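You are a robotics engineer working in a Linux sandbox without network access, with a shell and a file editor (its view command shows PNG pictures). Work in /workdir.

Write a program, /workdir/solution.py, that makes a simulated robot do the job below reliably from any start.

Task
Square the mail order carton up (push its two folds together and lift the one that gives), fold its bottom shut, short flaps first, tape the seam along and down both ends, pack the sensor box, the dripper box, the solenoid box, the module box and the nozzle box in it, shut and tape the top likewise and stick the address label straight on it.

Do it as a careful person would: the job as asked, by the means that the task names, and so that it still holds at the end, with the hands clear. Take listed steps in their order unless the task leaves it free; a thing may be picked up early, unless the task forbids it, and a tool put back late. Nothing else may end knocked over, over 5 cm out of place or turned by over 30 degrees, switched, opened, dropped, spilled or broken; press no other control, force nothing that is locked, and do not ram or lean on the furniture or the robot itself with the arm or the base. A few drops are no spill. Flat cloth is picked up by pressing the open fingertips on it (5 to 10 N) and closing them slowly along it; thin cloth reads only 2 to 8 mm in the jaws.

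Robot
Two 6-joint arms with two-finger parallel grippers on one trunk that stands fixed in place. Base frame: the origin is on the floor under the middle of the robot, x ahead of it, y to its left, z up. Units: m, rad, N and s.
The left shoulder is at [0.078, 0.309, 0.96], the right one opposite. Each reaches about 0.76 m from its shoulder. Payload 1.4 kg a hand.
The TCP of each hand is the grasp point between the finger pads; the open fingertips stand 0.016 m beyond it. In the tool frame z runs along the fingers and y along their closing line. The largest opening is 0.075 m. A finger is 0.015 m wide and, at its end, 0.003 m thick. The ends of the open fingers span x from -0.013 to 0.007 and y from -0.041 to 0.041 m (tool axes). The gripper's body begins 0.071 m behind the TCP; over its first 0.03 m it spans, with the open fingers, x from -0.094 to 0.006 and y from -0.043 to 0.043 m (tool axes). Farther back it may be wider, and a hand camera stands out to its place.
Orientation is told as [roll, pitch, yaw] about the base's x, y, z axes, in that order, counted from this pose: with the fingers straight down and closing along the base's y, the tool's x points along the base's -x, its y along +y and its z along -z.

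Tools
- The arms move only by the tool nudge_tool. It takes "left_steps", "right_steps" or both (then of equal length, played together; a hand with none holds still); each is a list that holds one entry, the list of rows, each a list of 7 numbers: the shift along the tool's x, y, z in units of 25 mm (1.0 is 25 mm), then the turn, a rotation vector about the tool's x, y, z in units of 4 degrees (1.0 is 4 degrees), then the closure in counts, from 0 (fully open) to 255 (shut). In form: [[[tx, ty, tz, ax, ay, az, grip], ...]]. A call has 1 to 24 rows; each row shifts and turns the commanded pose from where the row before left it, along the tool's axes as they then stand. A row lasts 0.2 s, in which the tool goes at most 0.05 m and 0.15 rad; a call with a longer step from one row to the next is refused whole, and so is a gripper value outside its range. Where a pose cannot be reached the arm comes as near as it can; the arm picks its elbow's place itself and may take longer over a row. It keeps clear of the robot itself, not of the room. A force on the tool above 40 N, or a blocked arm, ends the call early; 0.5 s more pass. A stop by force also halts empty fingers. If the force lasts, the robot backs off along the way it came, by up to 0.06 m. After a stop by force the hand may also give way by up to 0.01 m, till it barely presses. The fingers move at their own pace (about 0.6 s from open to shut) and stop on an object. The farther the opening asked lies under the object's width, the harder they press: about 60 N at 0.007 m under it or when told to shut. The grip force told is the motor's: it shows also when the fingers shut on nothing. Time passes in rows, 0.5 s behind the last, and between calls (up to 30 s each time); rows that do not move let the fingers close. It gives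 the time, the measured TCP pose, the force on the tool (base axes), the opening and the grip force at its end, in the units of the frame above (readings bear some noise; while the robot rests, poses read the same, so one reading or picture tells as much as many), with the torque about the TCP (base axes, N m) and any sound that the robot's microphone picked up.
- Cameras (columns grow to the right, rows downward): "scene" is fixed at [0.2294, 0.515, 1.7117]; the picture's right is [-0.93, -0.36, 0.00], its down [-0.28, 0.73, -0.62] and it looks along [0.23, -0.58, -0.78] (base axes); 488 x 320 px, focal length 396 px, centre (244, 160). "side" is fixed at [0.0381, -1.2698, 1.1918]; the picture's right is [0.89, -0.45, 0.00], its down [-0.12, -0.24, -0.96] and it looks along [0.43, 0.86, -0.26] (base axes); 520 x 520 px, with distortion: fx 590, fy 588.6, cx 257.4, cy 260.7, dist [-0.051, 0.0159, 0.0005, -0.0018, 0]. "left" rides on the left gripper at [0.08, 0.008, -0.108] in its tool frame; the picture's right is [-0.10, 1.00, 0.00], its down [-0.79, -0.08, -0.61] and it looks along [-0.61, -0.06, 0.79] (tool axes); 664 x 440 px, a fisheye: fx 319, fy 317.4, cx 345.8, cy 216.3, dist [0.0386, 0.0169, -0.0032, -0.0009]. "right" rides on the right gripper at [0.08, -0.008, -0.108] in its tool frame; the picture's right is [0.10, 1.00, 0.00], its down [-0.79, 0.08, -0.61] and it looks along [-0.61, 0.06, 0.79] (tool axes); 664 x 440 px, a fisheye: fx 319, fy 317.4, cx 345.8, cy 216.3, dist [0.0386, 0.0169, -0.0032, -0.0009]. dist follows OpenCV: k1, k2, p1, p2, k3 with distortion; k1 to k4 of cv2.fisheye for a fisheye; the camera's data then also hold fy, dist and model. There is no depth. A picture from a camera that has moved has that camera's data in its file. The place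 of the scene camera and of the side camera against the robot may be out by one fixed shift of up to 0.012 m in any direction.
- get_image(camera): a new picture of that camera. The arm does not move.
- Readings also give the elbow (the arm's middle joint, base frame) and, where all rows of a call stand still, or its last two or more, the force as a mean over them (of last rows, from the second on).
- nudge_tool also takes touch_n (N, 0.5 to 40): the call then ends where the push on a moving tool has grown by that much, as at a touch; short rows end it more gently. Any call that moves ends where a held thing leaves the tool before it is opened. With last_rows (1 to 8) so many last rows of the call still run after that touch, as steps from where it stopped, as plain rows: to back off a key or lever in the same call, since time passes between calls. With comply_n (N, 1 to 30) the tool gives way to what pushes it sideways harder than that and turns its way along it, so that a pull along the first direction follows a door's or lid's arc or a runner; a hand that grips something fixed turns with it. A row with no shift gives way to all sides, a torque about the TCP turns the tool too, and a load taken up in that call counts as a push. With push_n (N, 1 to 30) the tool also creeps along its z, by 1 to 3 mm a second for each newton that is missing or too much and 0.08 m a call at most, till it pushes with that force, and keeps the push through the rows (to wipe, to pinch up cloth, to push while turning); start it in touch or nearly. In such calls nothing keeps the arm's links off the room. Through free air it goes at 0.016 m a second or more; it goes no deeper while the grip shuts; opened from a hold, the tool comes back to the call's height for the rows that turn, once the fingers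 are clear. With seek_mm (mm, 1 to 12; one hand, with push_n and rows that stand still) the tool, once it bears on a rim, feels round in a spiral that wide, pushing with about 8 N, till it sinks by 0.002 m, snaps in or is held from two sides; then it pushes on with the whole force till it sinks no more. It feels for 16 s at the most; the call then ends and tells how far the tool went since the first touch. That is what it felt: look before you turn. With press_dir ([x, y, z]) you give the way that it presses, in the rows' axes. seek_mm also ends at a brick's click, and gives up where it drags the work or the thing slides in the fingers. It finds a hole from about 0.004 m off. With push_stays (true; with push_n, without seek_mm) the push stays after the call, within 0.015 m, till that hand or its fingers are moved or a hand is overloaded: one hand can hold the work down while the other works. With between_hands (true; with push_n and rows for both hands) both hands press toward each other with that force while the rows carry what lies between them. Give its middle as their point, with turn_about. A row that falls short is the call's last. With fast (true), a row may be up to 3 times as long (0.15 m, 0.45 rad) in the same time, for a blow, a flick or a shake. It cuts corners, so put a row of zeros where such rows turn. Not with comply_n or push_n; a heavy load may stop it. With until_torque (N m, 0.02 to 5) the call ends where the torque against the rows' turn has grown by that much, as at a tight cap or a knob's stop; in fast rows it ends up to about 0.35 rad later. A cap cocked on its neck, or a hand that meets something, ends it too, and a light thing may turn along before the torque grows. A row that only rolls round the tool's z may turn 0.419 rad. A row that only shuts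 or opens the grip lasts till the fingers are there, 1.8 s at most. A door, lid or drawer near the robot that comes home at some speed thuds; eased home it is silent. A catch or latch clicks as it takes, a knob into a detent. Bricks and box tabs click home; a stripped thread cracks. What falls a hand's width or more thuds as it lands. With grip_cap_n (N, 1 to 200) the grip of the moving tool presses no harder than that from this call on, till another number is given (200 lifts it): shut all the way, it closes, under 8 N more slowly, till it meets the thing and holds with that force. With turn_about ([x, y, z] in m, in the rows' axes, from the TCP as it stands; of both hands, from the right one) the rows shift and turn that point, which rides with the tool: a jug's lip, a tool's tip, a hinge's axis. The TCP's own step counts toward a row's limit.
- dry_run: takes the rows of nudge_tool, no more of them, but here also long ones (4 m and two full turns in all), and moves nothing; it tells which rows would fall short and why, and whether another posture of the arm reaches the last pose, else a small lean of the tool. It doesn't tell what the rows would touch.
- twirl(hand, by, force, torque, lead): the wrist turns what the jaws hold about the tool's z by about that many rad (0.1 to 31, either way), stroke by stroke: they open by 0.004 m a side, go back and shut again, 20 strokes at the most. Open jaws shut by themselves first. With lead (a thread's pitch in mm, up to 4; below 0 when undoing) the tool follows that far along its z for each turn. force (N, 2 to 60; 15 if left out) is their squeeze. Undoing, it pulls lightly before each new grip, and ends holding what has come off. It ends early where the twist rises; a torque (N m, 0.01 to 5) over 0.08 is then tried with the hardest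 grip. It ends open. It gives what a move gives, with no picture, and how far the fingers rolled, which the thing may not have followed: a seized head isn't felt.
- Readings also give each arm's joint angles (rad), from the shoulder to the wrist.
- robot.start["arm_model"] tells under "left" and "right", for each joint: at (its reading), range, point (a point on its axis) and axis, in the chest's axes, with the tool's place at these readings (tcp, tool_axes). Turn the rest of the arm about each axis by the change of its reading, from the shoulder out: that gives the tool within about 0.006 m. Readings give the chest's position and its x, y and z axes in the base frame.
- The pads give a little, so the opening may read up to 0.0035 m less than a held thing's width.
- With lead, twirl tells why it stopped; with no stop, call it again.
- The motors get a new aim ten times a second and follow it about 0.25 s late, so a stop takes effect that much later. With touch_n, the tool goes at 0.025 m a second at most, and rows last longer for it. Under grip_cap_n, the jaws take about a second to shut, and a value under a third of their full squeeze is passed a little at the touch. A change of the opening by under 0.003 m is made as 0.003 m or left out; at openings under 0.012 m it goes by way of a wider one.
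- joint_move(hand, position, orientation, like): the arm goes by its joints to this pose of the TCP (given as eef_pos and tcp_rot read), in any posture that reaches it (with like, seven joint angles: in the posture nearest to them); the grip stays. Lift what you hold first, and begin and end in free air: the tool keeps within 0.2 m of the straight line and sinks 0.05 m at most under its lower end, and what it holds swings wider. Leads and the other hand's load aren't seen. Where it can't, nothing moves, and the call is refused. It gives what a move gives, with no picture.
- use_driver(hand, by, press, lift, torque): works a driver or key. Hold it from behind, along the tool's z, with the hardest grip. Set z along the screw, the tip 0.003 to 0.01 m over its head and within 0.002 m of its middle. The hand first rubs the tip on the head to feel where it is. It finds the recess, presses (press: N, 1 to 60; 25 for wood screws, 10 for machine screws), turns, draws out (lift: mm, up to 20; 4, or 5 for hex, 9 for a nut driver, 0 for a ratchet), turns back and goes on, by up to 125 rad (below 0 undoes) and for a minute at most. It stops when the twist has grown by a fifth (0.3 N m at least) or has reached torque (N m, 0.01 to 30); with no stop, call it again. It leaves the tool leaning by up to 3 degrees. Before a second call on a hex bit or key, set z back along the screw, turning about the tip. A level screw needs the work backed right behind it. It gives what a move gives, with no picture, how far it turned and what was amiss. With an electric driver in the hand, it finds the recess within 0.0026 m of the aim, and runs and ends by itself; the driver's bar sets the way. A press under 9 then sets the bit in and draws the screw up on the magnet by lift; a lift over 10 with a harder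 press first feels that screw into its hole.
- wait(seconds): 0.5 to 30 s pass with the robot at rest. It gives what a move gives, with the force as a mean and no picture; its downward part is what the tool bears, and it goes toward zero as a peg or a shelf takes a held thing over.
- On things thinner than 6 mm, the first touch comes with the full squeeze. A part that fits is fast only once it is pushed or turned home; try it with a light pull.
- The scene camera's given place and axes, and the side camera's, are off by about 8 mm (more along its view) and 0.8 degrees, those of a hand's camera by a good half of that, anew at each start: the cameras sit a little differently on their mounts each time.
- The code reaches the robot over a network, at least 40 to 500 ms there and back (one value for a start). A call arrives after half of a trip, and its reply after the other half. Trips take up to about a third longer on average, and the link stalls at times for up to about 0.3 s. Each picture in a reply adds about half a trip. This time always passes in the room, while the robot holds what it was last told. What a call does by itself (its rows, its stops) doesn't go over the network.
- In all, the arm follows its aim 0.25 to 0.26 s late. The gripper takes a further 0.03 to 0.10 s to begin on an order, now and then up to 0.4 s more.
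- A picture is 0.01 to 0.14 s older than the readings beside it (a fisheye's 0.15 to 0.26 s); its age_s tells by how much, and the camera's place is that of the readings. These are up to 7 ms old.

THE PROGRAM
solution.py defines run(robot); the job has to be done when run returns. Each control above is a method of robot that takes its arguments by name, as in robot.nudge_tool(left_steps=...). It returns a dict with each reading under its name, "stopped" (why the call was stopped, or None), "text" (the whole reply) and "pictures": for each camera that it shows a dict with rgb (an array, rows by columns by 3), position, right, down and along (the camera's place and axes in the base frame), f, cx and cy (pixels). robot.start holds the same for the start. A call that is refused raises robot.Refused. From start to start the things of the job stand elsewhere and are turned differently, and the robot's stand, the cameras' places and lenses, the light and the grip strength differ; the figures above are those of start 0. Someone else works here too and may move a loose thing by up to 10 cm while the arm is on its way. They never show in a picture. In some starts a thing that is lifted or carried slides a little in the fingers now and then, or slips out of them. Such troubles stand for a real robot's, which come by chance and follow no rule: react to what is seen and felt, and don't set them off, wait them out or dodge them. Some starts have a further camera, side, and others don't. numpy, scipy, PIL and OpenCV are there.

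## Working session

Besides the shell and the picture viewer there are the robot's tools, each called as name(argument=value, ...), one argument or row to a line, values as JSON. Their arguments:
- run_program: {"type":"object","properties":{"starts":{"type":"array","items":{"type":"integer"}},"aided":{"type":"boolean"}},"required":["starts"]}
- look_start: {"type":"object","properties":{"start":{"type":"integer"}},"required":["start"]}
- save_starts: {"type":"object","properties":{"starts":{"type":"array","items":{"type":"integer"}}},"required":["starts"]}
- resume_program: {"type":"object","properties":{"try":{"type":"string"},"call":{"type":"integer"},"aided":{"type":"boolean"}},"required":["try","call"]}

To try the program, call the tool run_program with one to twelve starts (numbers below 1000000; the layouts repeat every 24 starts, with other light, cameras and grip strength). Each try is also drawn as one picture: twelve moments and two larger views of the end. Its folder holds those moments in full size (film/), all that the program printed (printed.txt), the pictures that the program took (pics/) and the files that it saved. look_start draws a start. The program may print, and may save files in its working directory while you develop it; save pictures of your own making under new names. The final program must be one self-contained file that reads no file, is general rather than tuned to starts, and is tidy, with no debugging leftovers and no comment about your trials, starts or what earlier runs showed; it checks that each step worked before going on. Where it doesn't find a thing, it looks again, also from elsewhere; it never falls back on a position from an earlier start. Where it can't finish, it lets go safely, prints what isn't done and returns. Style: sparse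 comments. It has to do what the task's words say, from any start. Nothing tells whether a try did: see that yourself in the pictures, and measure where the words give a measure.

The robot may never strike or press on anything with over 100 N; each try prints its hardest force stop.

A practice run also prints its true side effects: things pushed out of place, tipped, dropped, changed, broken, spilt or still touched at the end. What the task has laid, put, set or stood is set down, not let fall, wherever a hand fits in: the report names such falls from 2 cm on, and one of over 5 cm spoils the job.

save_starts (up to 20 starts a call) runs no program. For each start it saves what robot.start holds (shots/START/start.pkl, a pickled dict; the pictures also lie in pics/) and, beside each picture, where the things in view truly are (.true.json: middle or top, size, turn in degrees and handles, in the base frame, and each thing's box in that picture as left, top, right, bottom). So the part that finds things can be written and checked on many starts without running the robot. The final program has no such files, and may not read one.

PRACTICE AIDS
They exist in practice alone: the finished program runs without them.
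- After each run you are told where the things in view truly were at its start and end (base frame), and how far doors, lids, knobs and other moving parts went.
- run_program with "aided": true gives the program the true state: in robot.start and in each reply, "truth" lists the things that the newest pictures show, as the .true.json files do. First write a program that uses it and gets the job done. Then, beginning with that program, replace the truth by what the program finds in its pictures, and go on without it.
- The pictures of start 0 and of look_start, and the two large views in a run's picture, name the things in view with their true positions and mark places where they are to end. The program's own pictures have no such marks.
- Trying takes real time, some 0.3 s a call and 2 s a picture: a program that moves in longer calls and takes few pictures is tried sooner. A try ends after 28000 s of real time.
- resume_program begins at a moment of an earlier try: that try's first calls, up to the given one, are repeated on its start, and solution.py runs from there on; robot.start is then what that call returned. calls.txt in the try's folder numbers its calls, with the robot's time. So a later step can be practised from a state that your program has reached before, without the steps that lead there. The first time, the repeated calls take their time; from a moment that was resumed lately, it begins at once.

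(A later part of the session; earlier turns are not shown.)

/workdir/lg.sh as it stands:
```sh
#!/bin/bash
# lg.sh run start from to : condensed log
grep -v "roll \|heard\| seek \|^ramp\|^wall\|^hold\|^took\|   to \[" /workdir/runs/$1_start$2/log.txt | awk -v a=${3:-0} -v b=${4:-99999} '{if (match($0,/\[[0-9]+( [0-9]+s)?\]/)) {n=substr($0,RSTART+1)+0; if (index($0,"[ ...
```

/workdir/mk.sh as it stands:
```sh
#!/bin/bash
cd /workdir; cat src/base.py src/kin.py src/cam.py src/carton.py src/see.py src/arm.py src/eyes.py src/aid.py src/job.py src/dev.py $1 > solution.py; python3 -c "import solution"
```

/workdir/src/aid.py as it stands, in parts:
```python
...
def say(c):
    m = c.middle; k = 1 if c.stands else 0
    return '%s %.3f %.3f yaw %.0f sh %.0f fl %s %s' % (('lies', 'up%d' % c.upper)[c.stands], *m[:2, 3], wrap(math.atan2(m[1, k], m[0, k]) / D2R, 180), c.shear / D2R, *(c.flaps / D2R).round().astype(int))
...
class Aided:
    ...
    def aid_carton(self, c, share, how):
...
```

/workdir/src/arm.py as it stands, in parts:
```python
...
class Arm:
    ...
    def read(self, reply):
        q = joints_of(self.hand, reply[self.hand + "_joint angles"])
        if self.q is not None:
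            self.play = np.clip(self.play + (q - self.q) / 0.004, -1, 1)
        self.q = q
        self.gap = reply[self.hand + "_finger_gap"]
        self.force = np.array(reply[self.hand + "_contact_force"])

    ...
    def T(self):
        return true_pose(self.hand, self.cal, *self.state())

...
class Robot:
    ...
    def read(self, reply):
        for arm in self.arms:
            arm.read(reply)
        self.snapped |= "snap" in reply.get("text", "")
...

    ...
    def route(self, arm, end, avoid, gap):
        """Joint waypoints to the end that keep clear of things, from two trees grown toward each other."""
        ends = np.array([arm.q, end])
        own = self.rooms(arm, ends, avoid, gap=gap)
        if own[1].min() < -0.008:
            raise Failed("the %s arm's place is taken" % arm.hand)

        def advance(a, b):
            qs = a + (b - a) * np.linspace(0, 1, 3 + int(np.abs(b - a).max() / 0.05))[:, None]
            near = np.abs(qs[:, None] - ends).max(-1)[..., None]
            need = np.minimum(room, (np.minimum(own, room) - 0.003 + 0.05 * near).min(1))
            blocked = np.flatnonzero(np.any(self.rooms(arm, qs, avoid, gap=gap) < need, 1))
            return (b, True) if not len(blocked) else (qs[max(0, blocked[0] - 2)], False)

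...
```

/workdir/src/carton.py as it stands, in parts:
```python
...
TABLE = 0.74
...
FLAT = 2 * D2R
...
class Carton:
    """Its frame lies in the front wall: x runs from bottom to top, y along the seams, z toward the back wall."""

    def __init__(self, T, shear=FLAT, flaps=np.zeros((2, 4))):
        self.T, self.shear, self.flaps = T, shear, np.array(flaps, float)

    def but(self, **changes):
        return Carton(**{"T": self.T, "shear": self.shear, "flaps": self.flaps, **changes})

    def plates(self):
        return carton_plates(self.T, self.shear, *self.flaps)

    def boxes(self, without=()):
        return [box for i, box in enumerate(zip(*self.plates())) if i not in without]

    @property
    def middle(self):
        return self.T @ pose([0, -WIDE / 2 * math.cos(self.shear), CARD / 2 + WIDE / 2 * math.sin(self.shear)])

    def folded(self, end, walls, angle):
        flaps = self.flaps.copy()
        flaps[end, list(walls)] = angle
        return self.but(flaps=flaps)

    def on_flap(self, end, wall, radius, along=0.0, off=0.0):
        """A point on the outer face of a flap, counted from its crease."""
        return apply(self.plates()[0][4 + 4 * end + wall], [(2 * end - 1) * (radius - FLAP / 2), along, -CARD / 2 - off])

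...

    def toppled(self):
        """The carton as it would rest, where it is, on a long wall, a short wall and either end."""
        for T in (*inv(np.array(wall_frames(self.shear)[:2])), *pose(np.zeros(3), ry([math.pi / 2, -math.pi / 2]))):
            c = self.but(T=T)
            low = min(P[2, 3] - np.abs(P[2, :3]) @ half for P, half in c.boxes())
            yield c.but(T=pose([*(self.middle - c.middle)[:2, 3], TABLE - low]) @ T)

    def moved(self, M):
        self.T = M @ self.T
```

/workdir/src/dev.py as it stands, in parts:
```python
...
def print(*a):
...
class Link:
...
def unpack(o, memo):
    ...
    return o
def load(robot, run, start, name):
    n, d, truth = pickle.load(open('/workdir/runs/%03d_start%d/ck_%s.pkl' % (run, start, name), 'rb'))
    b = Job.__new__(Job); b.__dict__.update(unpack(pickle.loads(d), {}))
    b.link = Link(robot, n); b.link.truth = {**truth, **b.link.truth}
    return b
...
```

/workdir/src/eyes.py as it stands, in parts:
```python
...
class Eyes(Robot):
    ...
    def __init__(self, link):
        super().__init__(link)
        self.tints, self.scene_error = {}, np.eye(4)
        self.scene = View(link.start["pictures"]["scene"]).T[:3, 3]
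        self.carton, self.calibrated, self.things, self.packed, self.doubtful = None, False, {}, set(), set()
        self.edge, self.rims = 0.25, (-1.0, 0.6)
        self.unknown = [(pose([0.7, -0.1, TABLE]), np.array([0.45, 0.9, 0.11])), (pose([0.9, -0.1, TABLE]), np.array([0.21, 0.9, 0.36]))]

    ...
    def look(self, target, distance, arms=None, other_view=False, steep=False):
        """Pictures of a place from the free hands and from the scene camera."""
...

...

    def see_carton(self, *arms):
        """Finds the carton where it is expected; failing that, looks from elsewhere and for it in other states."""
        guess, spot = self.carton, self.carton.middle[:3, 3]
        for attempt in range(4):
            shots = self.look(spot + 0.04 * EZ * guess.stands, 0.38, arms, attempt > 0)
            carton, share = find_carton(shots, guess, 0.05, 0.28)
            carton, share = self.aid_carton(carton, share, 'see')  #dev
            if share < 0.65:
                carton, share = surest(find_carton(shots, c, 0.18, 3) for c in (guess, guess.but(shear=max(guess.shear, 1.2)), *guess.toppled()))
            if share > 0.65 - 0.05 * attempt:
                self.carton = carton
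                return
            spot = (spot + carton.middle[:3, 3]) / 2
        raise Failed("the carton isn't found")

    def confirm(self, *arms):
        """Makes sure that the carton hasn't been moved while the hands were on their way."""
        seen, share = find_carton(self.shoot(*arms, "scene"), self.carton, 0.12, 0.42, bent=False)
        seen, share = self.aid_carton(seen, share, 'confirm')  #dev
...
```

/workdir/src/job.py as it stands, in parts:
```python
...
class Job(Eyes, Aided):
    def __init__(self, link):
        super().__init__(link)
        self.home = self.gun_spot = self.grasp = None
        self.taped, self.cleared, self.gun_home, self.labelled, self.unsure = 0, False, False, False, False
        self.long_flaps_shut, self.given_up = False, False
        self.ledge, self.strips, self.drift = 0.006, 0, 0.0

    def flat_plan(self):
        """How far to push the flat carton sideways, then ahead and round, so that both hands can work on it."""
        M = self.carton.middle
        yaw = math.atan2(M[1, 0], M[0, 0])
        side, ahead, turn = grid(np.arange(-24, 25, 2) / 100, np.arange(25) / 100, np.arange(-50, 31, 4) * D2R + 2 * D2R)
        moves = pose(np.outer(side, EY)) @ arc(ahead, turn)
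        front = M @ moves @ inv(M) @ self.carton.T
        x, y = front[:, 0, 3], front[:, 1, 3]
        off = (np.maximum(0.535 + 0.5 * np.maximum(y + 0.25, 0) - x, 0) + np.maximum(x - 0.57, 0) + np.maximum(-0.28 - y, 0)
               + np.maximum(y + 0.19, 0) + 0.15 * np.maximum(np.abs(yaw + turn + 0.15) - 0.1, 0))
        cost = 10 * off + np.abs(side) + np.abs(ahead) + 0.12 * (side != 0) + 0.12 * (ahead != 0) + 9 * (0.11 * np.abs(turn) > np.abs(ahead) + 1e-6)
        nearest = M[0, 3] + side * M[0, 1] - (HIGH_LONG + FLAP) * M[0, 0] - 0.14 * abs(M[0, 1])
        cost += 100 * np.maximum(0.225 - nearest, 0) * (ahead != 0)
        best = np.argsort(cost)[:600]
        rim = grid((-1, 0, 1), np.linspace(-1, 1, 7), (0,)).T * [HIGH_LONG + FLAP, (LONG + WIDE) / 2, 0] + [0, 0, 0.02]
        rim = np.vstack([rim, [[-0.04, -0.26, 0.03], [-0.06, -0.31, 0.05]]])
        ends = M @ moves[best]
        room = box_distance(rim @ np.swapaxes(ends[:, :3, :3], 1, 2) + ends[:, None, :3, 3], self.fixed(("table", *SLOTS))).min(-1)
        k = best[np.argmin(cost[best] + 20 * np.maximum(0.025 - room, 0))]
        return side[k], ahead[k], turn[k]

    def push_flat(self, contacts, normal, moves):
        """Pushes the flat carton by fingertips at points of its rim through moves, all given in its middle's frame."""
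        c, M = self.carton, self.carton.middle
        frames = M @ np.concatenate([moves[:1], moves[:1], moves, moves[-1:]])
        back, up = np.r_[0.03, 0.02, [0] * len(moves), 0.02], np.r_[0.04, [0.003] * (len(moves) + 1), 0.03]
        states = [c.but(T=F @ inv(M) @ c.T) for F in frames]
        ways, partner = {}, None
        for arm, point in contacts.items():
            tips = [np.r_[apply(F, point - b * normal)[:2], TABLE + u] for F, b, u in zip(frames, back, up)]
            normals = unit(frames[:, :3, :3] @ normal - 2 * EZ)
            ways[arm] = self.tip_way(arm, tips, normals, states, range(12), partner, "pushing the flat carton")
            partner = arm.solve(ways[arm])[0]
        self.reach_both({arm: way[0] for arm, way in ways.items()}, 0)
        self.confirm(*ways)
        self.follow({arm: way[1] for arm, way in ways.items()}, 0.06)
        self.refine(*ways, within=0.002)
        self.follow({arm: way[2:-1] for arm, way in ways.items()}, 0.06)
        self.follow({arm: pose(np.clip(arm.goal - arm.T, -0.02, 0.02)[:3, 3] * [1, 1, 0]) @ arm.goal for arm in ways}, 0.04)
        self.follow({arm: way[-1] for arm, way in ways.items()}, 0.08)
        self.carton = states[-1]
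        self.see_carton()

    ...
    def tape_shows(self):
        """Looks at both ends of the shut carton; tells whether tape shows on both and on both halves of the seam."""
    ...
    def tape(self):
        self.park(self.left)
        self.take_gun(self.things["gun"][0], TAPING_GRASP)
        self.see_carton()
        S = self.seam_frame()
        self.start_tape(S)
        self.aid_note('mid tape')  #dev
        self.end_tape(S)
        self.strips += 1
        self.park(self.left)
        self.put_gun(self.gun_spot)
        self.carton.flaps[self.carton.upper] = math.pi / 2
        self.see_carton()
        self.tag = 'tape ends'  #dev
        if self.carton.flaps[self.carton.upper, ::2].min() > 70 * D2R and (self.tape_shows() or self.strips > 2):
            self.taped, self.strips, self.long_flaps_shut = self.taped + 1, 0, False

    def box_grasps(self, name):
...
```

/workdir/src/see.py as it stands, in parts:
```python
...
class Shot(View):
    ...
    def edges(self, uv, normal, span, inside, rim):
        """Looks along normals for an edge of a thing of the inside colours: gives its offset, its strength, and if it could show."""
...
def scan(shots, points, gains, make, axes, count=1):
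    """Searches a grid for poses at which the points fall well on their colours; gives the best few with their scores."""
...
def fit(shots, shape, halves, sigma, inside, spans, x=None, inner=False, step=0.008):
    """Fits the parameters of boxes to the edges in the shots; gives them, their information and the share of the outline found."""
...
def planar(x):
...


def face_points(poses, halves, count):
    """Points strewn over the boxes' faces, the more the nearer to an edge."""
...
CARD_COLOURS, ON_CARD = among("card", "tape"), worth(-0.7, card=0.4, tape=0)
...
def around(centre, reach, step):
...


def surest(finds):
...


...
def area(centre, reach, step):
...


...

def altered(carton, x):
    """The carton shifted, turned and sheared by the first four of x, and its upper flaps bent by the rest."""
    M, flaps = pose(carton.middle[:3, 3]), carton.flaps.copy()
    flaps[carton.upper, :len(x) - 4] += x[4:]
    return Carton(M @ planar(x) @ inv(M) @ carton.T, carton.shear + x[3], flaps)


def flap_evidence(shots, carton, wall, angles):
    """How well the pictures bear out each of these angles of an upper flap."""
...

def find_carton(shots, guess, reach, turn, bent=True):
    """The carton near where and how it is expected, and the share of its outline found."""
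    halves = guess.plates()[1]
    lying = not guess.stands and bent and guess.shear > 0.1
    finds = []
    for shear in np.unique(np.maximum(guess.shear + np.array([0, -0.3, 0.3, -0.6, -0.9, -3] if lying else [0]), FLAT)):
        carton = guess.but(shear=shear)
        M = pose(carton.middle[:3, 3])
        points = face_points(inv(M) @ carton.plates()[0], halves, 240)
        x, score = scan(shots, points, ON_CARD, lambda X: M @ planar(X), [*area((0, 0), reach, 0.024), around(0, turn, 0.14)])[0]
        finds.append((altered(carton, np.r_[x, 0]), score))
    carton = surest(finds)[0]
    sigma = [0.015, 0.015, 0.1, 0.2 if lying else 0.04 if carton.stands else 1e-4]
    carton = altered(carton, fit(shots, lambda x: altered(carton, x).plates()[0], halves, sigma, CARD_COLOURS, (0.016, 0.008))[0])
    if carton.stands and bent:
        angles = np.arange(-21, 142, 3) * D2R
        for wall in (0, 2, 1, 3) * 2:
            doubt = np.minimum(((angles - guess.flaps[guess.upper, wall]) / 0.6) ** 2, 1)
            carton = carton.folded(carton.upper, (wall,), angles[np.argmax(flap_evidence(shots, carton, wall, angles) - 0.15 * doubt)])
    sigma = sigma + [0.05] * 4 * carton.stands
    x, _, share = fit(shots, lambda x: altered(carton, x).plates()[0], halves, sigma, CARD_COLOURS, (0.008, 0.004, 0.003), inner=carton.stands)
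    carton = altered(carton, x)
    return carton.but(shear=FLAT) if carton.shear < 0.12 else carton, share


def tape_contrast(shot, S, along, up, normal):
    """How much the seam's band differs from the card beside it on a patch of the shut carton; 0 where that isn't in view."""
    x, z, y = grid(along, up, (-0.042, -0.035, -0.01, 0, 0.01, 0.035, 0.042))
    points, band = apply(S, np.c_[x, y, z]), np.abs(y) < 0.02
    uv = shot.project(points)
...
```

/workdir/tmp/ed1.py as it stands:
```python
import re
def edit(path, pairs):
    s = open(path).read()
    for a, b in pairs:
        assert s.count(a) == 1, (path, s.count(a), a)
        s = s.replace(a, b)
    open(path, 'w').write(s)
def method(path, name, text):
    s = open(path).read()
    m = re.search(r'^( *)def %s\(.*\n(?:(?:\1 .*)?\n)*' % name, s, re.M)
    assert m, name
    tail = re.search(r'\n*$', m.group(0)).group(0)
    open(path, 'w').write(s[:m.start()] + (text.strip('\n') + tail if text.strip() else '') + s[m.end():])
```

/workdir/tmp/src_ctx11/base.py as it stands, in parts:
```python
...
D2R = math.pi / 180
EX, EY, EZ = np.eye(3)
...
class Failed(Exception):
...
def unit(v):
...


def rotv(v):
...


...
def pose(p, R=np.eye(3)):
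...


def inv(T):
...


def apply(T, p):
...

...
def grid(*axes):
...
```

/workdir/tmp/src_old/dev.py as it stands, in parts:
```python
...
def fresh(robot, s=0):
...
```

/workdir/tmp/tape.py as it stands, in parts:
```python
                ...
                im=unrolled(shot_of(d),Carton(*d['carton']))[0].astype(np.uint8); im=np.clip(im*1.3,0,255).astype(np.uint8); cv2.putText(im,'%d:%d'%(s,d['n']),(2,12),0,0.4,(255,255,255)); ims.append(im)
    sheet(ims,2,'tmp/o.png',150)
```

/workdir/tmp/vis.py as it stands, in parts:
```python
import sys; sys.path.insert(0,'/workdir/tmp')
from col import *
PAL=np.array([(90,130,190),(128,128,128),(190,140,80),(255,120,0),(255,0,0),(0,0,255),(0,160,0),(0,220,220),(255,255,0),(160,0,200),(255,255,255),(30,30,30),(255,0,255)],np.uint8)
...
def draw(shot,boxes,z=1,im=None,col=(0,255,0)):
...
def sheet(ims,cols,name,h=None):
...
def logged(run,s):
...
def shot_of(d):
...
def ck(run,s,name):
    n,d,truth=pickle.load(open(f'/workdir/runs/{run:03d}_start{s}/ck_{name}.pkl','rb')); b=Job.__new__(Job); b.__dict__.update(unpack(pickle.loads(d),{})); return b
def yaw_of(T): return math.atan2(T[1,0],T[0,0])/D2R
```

```bash
cd /workdir
sed -i 's/grep -v "roll /grep -v "TEXT\\|      lift\\|roll /' lg.sh; ./lg.sh 066 12 395 560 | grep -v "glance\|held\|carry\|confirm\|mid tape" | cut -c1-135 | head -24; echo; ./lg.sh 066 20 470 560 | grep -v "glance\|held\|carry\|confirm\|mid tape" | cut -c1-135 | head -12
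```

```text
 [396] see up0 0.462 -0.130 yaw -37 sh 89 fl [36 87 35 91] [0 0 2 0] | 0.85 err 2 mm 0.3 deg sh 1 [ 1 1 0 -4]
[396 667s] == fold the long bottom flaps
 [415] see up0 0.461 -0.134 yaw -37 sh 89 fl [53 88 53 91] [1 0 0 0] | 0.90 err 1 mm 0.2 deg sh -0 [ 0 1 1 -4]
[415 697s] == tape the bottom
gun gap 0.0217
 [432] see up0 0.461 -0.134 yaw -37 sh 89 fl [53 88 53 91] [0 0 0 0] | 0.92 err 1 mm 0.4 deg sh 0 [ 0 -1 1 -4]
 [490] see up0 0.465 -0.145 yaw -35 sh 89 fl [90 90 90 91] [ 0 0 -2 0] | 0.88 err 1 mm 0.3 deg sh -0 [-16 11 20 5] BAD
tape contrasts [0.15 0.64 0.52 0.53]
[495 847s] == slide the carton round
 [512] see up0 0.478 -0.101 yaw 1 sh 89 fl [90 90 90 91] [ 0 0 -1 0] | 0.86 err 1 mm 0.2 deg sh 0 [11 27 41 8] BAD
[512 876s] == tip the carton over
 [531] see lies 0.481 -0.305 yaw 89 sh 89 fl [101 117 90 90] [ 1 0 -1 0] | 0.90 err 1 mm 0.0 deg sh 0 [ 0 0 41 9]
[531 913s] == stand the carton on its bottom
 [548] see up1 0.425 -0.029 yaw -41 sh 89 fl [ 90 117 132 90] [1 0 0 0] | 0.80 err 1 mm 0.1 deg sh -1 [-2 1 0 0]
[548 947s] == pack the module box
pack module 1.0 tilt 35.0 [-0.022 0. 0.007]
 tight reaching into the carton left 0.01

 [479] see up0 0.488 -0.100 yaw 1 sh 88 fl [90 90 90 90] [0 0 1 0] | 0.89 err 1 mm 0.1 deg sh 0 [-12 21 11 18] BAD
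[479 847s] == tip the carton over
 [498] see lies 0.483 -0.308 yaw 88 sh 88 fl [ 79 111 90 90] [1 0 1 0] | 0.85 err 1 mm 0.0 deg sh 1 [ 0 0 11 18]
[498 883s] == stand the carton on its bottom
 [514] see up1 0.420 -0.031 yaw -42 sh 88 fl [ 79 111 101 90] [1 0 0 0] | 0.28 err 6 mm 5.2 deg sh 2 [107 99 100 105] BAD
[514 916s] == slide the carton round
 tight sliding the carton left 0.46 0.09
 [533] see up1 0.450 -0.098 yaw 0 sh 88 fl [ 90 111 91 90] [2 0 1 0] | 0.70 err 1 mm 180.0 deg sh 5 [-2 0 -1 0] BAD
[533 959s] == tip the carton over
 [550] see up1 0.448 -0.150 yaw 2 sh 88 fl [ 90 111 90 90] [2 0 1 0] TILT 41 | 0.12 err 68 mm 170.1 deg sh 13 [-2 0 -1 0] BAD
 [555] see up1 0.436 -0.151 yaw 26 sh 88 fl [ 90 90 91 111] [1 0 1 0] | 0.13 err 131 mm 180.0 deg sh -52 [-1 0 -1 0] BAD
[555 1019s] == slide the carton round
```

```bash
cd /workdir && cat > tmp/sv.py <<'E'
# sv.py run start n... : pictures and their classes
import sys; sys.path.insert(0,'/workdir/tmp')
from vis import *
from builtins import print
ims=[]; run=int(sys.argv[1])
for spec in sys.argv[2:]:
    s,ns=spec.split(':'); L=logged(run,int(s)); lo,hi=(list(map(int,ns.split('-')))*2)[:2] if '-' in ns else (int(ns),)*2
    for d in L:
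        if lo<=d['n']<=hi:
            sh=shot_of(d); im=draw(sh,Carton(*d['carton']).boxes()) if d['carton'] else sh.rgb.copy(); cv2.putText(im,'%s:%d'%(s,d['n']),(4,22),0,0.8,(255,255,0),2); ims+=[im]+[PAL[sh.kind]]*('K' in os.environ)
sheet(ims,int(os.environ.get('C',3)),'tmp/o.png',int(os.environ.get('H',290)))
E
K=1 C=4 H=230 python3 tmp/sv.py 66 20:512-514 19:590-590; ./lg.sh 066 19 500 700 | grep -v "glance\|held\|carry\|confirm\|mid tape" | cut -c1-135 | grep -A7 "tip the"
```

```text
[586 1065s] == tip the carton over
 [605] see lies 0.472 -0.312 yaw 87 sh 89 fl [102 108 90 90] [1 0 1 0] | 0.76 err 2 mm 0.2 deg sh 0 [-1 0 -1 0]
[605 1102s] == stand the carton on its bottom
 [623] see up1 0.413 -0.025 yaw -41 sh 89 fl [ 90 108 76 90] [1 0 0 0] | 0.31 err 11 mm 5.6 deg sh 1 [90 96 94 0] BAD
[623 1141s] == slide the carton round
 [642] see up1 0.452 -0.099 yaw 0 sh 89 fl [90 85 91 90] [1 0 1 0] | 0.87 err 2 mm 180.0 deg sh 1 [-1 0 -1 0] BAD
[642 1186s] == tip the carton over
 [660] see lies 0.456 -0.257 yaw -84 sh 89 fl [90 90 90 90] [1 0 0 0] | 0.84 err 86 mm 180.0 deg sh 1 [-1 -5 -1 -6] BAD
[660 1224s] == stand the carton on its bottom
 [675] see lies 0.458 -0.294 yaw -84 sh 89 fl [90 90 90 90] [1 0 0 0] | 0.01 err 183 mm 132.9 deg sh 1 [-1 -5 -1 -6] BAD
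 [680] see lies 0.458 -0.294 yaw -84 sh 89 fl [90 90 90 90] [1 0 0 0] | 0.00 err 375 mm 159.2 deg sh 1 [-1 -5 -1 -6] BAD
 [685] see lies 0.458 -0.294 yaw -84 sh 89 fl [90 90 90 90] [1 0 0 0] | 0.01 err 362 mm 150.7 deg sh 1 [-1 -5 -1 -6] BAD
 [690] see lies 0.458 -0.294 yaw -84 sh 89 fl [90 90 90 90] [1 0 0 0] | 0.00 err 375 mm 162.0 deg sh 1 [-1 -5 -1 -6] BAD
Couldn't stand the carton on its bottom: the carton isn't found
```

View /workdir/tmp/o.png

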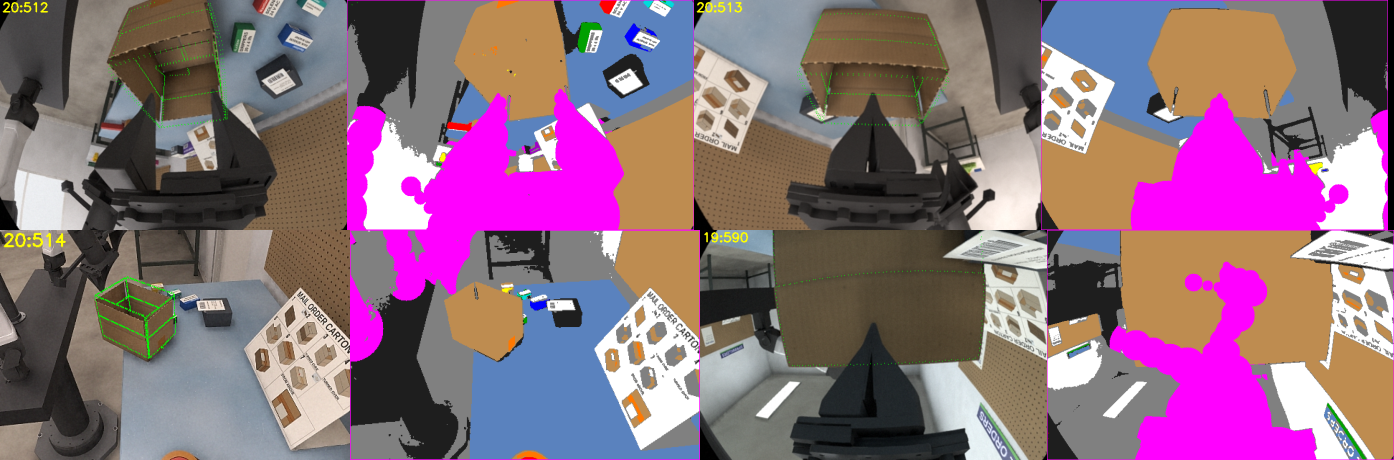

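```bash
cd /workdir && cat > tmp/q4.py <<'E'
import sys; sys.path.insert(0,'/workdir/tmp')
from vis import *
from builtins import print
for s,n in ((20,514),(19,623)):
    L=[d for d in logged(66,s) if n-2<=d['n']<=n]; shots=[shot_of(d) for d in L]; g=Carton(*L[-1]['carton']); print(say(g),[d['name'] for d in L])
    halves=g.plates()[1]; M=pose(g.middle[:3,3]); points=face_points(inv(M)@g.plates()[0],halves,240)
    x,score=scan(shots,points,ON_CARD,lambda X:M@planar(X),[*area((0,0),0.05,0.024),around(0,0.28,0.14)])[0]; print('scan',x,score)
    c=altered(g,np.r_[x,0]); r=fit(shots,lambda x:altered(c,x).plates()[0],halves,[0.015,0.015,0.1,0.04],CARD_COLOURS,(0.016,0.008)); print('fit',r[0],r[2]); c=altered(c,r[0])
    angles=np.arange(-21,142,3)*D2R
    for w in range(4): e=flap_evidence(shots,c,w,angles); print(w,angles[e.argmax()]/D2R,e.max().round(2),e[7].round(2))
    c,sh=find_carton(shots,g,0.05,0.28); print(say(c),sh)
E
python3 tmp/q4.py
```

```text
up1 0.425 -0.030 yaw -42 sh 89 fl [ 79 111 101 108] [0 0 0 0] ['left', 'right', 'scene']
scan [-0.012 -0.006 -0.105] 1.0070834
fit [ 0.005 -0.001  0.003  0.012] 0.4588235294117647
0 99.0 -0.04 -1.15
1 138.0 0.04 -0.77
2 96.0 0.03 -0.44
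3 105.0 0.04 -0.67
up1 0.418 -0.036 yaw -47 sh 90 fl [ 79 111 101 108] [108  99  99 105] 0.2833333333333333
up1 0.425 -0.030 yaw -42 sh 90 fl [102 108  76 138] [0 0 0 0] ['left', 'right', 'scene']
scan [-0.018 -0.012  0.175] 0.9883335
fit [ 0.005  0.005 -0.045  0.01 ] 0.4632768361581921
0 87.0 0.08 -0.96
1 105.0 -0.0 -1.02
2 93.0 0.15 -0.53
3 135.0 0.02 -0.18
up1 0.411 -0.035 yaw -35 sh 91 fl [102 108  76 138] [12 99 96  2] 0.38303341902313626
```

```bash
cd /workdir && cat > tmp/e3.py <<'E'
import sys; sys.path.insert(0,'/workdir/tmp')
from ed1 import *
edit('src/carton.py', [('''flaps=np.zeros((2, 4))):
        self.T, self.shear, self.flaps = T, shear, np.array(flaps, float)
''', '''flaps=np.zeros((2, 4)), taped=0):
        self.T, self.shear, self.flaps, self.taped = T, shear, np.array(flaps, float), taped
        self.flaps[:taped] = math.pi / 2
'''), ('{"T": self.T, "shear": self.shear, "flaps": self.flaps, **changes}', '{**vars(self), **changes}')])
method('src/carton.py', 'toppled', '''
    def toppled(self):
        """The carton as it would rest after falling over each of its four lower edges."""
        corners = np.vstack([apply(P, half * grid(*[(-1, 1)] * 3).T) for P, half in self.boxes()])
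        for way in (sign * unit(axis * [1, 1, 0]) for axis in self.T[:3, :3].T if abs(axis[2]) < 0.7 for sign in (-1, 1)):
            edge = pose((corners @ way).max() * way + TABLE * EZ)
            yield self.but(T=edge @ pose(np.zeros(3), rotv(np.cross(EZ, way) * math.pi / 2)) @ inv(edge) @ self.T)
''')
method('src/see.py', 'altered', '''
def altered(carton, x):
    """The carton shifted, turned and sheared by the first four of x, and its upper flaps bent by the rest."""
    M, flaps = pose(carton.middle[:3, 3]), carton.flaps.copy()
    flaps[carton.upper, :len(x) - 4] += x[4:]
    carton = carton.but(shear=carton.shear + x[3], flaps=flaps)
    return carton.but(T=M @ planar(x) @ inv(M) @ carton.T)
''')
method('src/see.py', 'find_carton', '''
def find_carton(shots, guess, reach, turn, bent=True):
    """The carton near where and how it is expected, and the share of its outline found."""
    halves = guess.plates()[1]
    springy = bent and not guess.stands and not guess.taped and guess.shear > FLAT
    open_top = guess.stands and guess.taped <= guess.upper
    sigma = [0.015, 0.015, 0.1, 0.2 if springy else 1e-4 if guess.shear == FLAT else 0.04]

    def scanned(carton):
        M = pose(carton.middle[:3, 3])
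        points = face_points(inv(M) @ carton.plates()[0], halves, 240)
        x, score = scan(shots, points, ON_CARD, lambda X: M @ planar(X), [*area((0, 0), reach, 0.024), around(0, turn, 0.14)])[0]
        return altered(carton, np.r_[x, 0]), score

    def fitted(carton, sigma, spans, inner=False):
        x, _, share = fit(shots, lambda x: altered(carton, x).plates()[0], halves, sigma, CARD_COLOURS, spans, inner=inner)
        return altered(carton, x), share

    shears = np.unique(np.maximum(guess.shear + np.array([0, -0.3, 0.3, -0.6, -0.9, -3] if springy else [0]), FLAT))
    starts = guess, surest(scanned(guess.but(shear=shear)) for shear in shears)[0]
    carton = surest(fitted(start, sigma, (0.016, 0.008, 0.005)) for start in starts)[0]
    if open_top and bent:
        angles = np.arange(-21, 142, 3) * D2R
        for wall in (0, 2, 1, 3) * 2:
            doubt = np.minimum(((angles - guess.flaps[guess.upper, wall]) / 0.6) ** 2, 1)
            carton = carton.folded(carton.upper, (wall,), angles[np.argmax(flap_evidence(shots, carton, wall, angles) - 0.15 * doubt)])
    carton, share = fitted(carton, sigma + [0.05] * 4 * open_top, (0.008, 0.004, 0.003), carton.stands)
    return carton.but(shear=FLAT) if carton.shear < 0.12 else carton, share
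''')
method('src/eyes.py', 'see_carton', '''
    def see_carton(self, *arms):
        """Finds the carton where it is expected; failing that, looks from elsewhere and for it in other states."""
        guess, spot = self.carton, self.carton.middle[:3, 3]
        for attempt in range(4):
            shots = self.look(spot + 0.04 * EZ * guess.stands, 0.38, arms, attempt > 0)
            carton, share = find_carton(shots, guess, 0.05, 0.28)
            if share < 0.65:
                others = [self.last_seen or guess, *guess.toppled()] if attempt and guess.shear > FLAT else []
                finds = [find_carton(shots, state, 0.1 if k else 0.18, 1.2) for k, state in enumerate([guess, *others])]
                carton, share = surest([(carton, share), finds[0], *((found, sure - 0.05) for found, sure in finds[1:])])
            carton, share = self.aid_carton(carton, share, 'see')  #dev
            if share > 0.65 - 0.05 * attempt:
                self.carton, self.last_seen = carton, carton.but()
                return
            spot = (spot + carton.middle[:3, 3]) / 2
        raise Failed("the carton isn't found")
''')
edit('src/eyes.py', [('self.edge, self.rims = 0.25, (-1.0, 0.6)', 'self.last_seen, self.edge, self.rims = None, 0.25, (-1.0, 0.6)')])
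s = open('src/job.py').read()
s = s.replace('self.taped, self.cleared, self.gun_home, self.labelled, self.unsure = 0, False, False, False, False', 'self.cleared, self.gun_home, self.labelled, self.unsure = False, False, False, False')
s = s.replace('''        self.carton.flaps[self.carton.upper] = math.pi / 2
        self.see_carton()
        self.tag = 'tape ends'  #dev
        if self.carton.flaps[self.carton.upper, ::2].min() > 70 * D2R and (self.tape_shows() or self.strips > 2):
            self.taped, self.strips, self.long_flaps_shut = self.taped + 1, 0, False
''', '''        self.carton = self.carton.but(taped=self.taped + 1)
        try:
            self.see_carton()
            self.tag = 'tape ends'  #dev
            if not self.tape_shows() and self.strips < 3:
                raise Failed("the tape doesn't show all along the seam and down both ends")
        except Failed:
            self.carton = self.carton.but(taped=self.taped - 1)
            raise
        self.strips, self.long_flaps_shut = 0, False
''')
s = s.replace('''    def flat_plan(self):''', '''    @property
    def taped(self):
        return self.carton.taped if self.carton else 0

    def flat_plan(self):''')
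open('src/job.py', 'w').write(s)
edit('src/dev.py', [("    b.link = Link(robot, n);", "    upgrade(b); b.link = Link(robot, n);"), ("def load(robot", """def upgrade(b):
    taped = b.__dict__.pop('taped', None); fresh = Job(type('L', (), {'start': pickle.load(open('/workdir/shots/0/start.pkl', 'rb'))}))
    if taped is not None and b.carton: b.carton = Carton(b.carton.T, b.carton.shear, b.carton.flaps, taped)
    for k, v in vars(fresh).items(): b.__dict__.setdefault(k, v)
    for a, f in zip(b.arms, fresh.arms):
        for k, v in vars(f).items(): a.__dict__.setdefault(k, v)
def load(robot""")])
edit('tmp/vis.py', [("b.__dict__.update(unpack(pickle.loads(d),{})); return b", "b.__dict__.update(unpack(pickle.loads(d),{})); upgrade(b); return b")])
E
python3 tmp/e3.py && ./mk.sh exp24.py && python3 tmp/q4.py | grep ^up; ./lg.sh 066 12 560 944 | grep "see \|==" | grep -v "== pack" | sed 's/ fl \[[^]]*\]//' | cut -c1-120 | tail -22
```

```text
up1 0.425 -0.030 yaw -42 sh 89 fl [ 79 111 101 108] [0 0 0 0] ['left', 'right', 'scene']
up1 0.418 -0.036 yaw -46 sh 90 fl [ 79 111 101 108] [100  19 100 105] 0.2773333333333333
up1 0.425 -0.030 yaw -42 sh 90 fl [102 108  76 138] [0 0 0 0] ['left', 'right', 'scene']
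up1 0.412 -0.035 yaw -35 sh 91 fl [102 108  76 138] [94 18 96  2] 0.3294930875576037
[711 1218s] == look things over
 [716] see up1 0.462 -0.136 yaw -35 sh 89 [-1 22 0 22] | 0.91 err 0 mm 0.4 deg sh -1 [-1 1 1 -1]
[717 1224s] == fold the short top flaps
 [735] see up1 0.462 -0.136 yaw -34 sh 89 [-1 91 0 94] | 0.93 err 0 mm 0.1 deg sh -0 [-1 0 1 -1]
 [750] see up1 0.462 -0.134 yaw -34 sh 89 [28 83 0 94] | 0.90 err 1 mm 0.0 deg sh 0 [-1 -1 0 -1]
[750 1288s] == bend a long top flap
 [766] see up1 0.467 -0.133 yaw -33 sh 90 [23 85 27 94] | 0.93 err 1 mm 0.1 deg sh -0 [ 0 -1 1 0]
[766 1328s] == fold the long top flaps
 [785] see up1 0.464 -0.138 yaw -30 sh 90 [51 88 53 94] | 0.83 err 0 mm 0.1 deg sh -0 [ 1 0 -1 -2]
[785 1358s] == tape the top
 [802] see up1 0.464 -0.139 yaw -30 sh 90 [51 88 53 94] | 0.86 err 1 mm 0.2 deg sh -1 [17 0 0 1] BAD
 [856] see up1 0.464 -0.138 yaw -30 sh 90 [90 90 90 94] | 0.94 err 2 mm 0.1 deg sh 0 [15 12 12 8] BAD
[862 1512s] == put the tape gun back
[884 1543s] == take the label
[900 1564s] == stick the label on
 [930] see lies 0.417 -0.007 yaw -7 sh 90 [90 90 90 93] TILT 27 | 0.01 err 136 mm 84.8 deg sh -0 [51 48 39 30] BAD
 [936] see lies 0.404 0.029 yaw -17 sh 90 [90 90 90 92] | 0.06 err 104 mm 107.9 deg sh -1 [48 48 39 40] BAD
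 [941] see lies 0.404 0.029 yaw -17 sh 90 [90 90 90 92] | 0.04 err 92 mm 103.2 deg sh 1 [51 51 39 31] BAD
[941 1669s] == draw back
[941 1669s] == draw back
[942 1686s] == draw back
[942 1686s] == draw back
```

```bash
cd /workdir && cat >> tmp/q4.py <<'E'
    for cc in (g,g.but(taped=1)):
        r=fit(shots,lambda x:altered(cc,x).plates()[0],halves,[0.015,0.015,0.1,0.04],CARD_COLOURS,(0.016,0.008,0.005)); print('G',r[0],r[2],[round(fit([q],lambda x:altered(cc,r[0]+x).plates()[0],halves,[1e-4]*4,CARD_COLOURS,(0.005,))[2],2) for q in shots])
E
python3 tmp/q4.py | grep ^G; grep -A14 "== take the label" runs/066_start12/log.txt | cut -c1-150; sed -n '900,930p' runs/066_start12/calls.txt | cut -c1-60 | tr '\n' ';' | sed 's/  */ /g' | cut -c1-900; C=3 H=260 python3 tmp/sv.py 66 12:892-930
```

```text
G [-0.007 -0.005 -0.082  0.006] 0.4340175953079179 [np.float64(0.43), np.float64(0.4), np.float64(0.46)]
G [-0.007 -0.005 -0.08   0.003] 0.4104938271604938 [np.float64(0.41), np.float64(0.4), np.float64(0.41)]
G [-0.01   0.005  0.026 -0.007] 0.4032258064516129 [np.float64(0.43), np.float64(0.36), np.float64(0.44)]
G [-0.01   0.005  0.026 -0.006] 0.40924092409240925 [np.float64(0.43), np.float64(0.37), np.float64(0.47)]
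[884 1543s] == take the label
  [887] seek feeder [0.652 0.138 0.815] | share 0.88 err 4 mm 1 deg
label 1.0 0.0 10.0 1.0
  [891] glance feeder [0.652 0.138 0.815] | share 0.93 err 8 mm 1 deg moved 4
  [893] label near 
  [900] label held  label off [ -2. -13.  57.]
[900 1564s] == stick the label on
  [903] confirm up1 0.464 -0.139 yaw -30 sh 90 fl [101 117  90  90] [90 90 90 94] | share 0.80 err 0 mm 0.5 deg sh 0 [15 12 12  7]
hold 0.99 0.025 [-0.486  0.899 -0.158 -1.48   0.678 -1.   ]
   astray 922 left [0.025 0.069] [ 0.001 -0.036 -0.001 -0.031  0.017 -0.002] [ 0.4 -0.3 -6.3]
   astray 924 left [0.019 0.078] [ 0.004 -0.04   0.001 -0.037  0.018  0.   ] [-0.1  0.  -7.4]
  [930] see lies 0.417 -0.007 yaw -7 sh 90 fl [ 90  90 132  90] [90 90 90 93] TILT 27 | share 0.01 err 136 mm 84.8 deg sh -0 [51 48 39 30] BAD
   astray 930 left [0.018 0.068] [-0.001 -0.04   0.003 -0.029  0.014  0.   ] [ 0.3  0.1 -6.1]
  [936] see lies 0.404 0.029 yaw -17 sh 90 fl [ 90  90 132  90] [90 90 90 92] | share 0.06 err 104 mm 107.9 deg sh -1 [48 48 39 40] BAD
  [941] see lies 0.404 0.029 yaw -17 sh 90 fl [ 90  90 132  90] [90 90 90 92] | share 0.04 err 92 mm 103.2 deg sh 1 [51 51 39 31] BAD
900 1564.7 s get_image;901 1568.0 s nudge_tool;902 1568.1 s get_image;903 1568.2 s get_image;904 1570.0 s nudge_tool;905 1574.3 s nudge_tool;906 1579.7 s nudge_tool;907 1581.3 s nudge_tool;908 1583.1 s nudge_tool;909 1584.2 s nudge_tool;910 1586.4 s nudge_tool;911 1587.4 s nudge_tool;912 1590.8 s nudge_tool;913 1596.6 s nudge_tool;914 1599.2 s nudge_tool;915 1600.2 s nudge_tool;916 1602.0 s nudge_tool;917 1604.0 s nudge_tool;918 1609.4 s nudge_tool;919 1614.8 s nudge_tool;920 1616.2 s nudge_tool;921 1618.0 s nudge_tool;922 1620.4 s nudge_tool;923 1621.2 s joint_move;924 1625.8 s nudge_tool;925 1626.7 s joint_move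;926 1628.1 s nudge_tool;927 1630.6 s nudge_tool;928 1630.7 s get_image;929 1630.8 s get_image;930 1631.0 s get_image;
```

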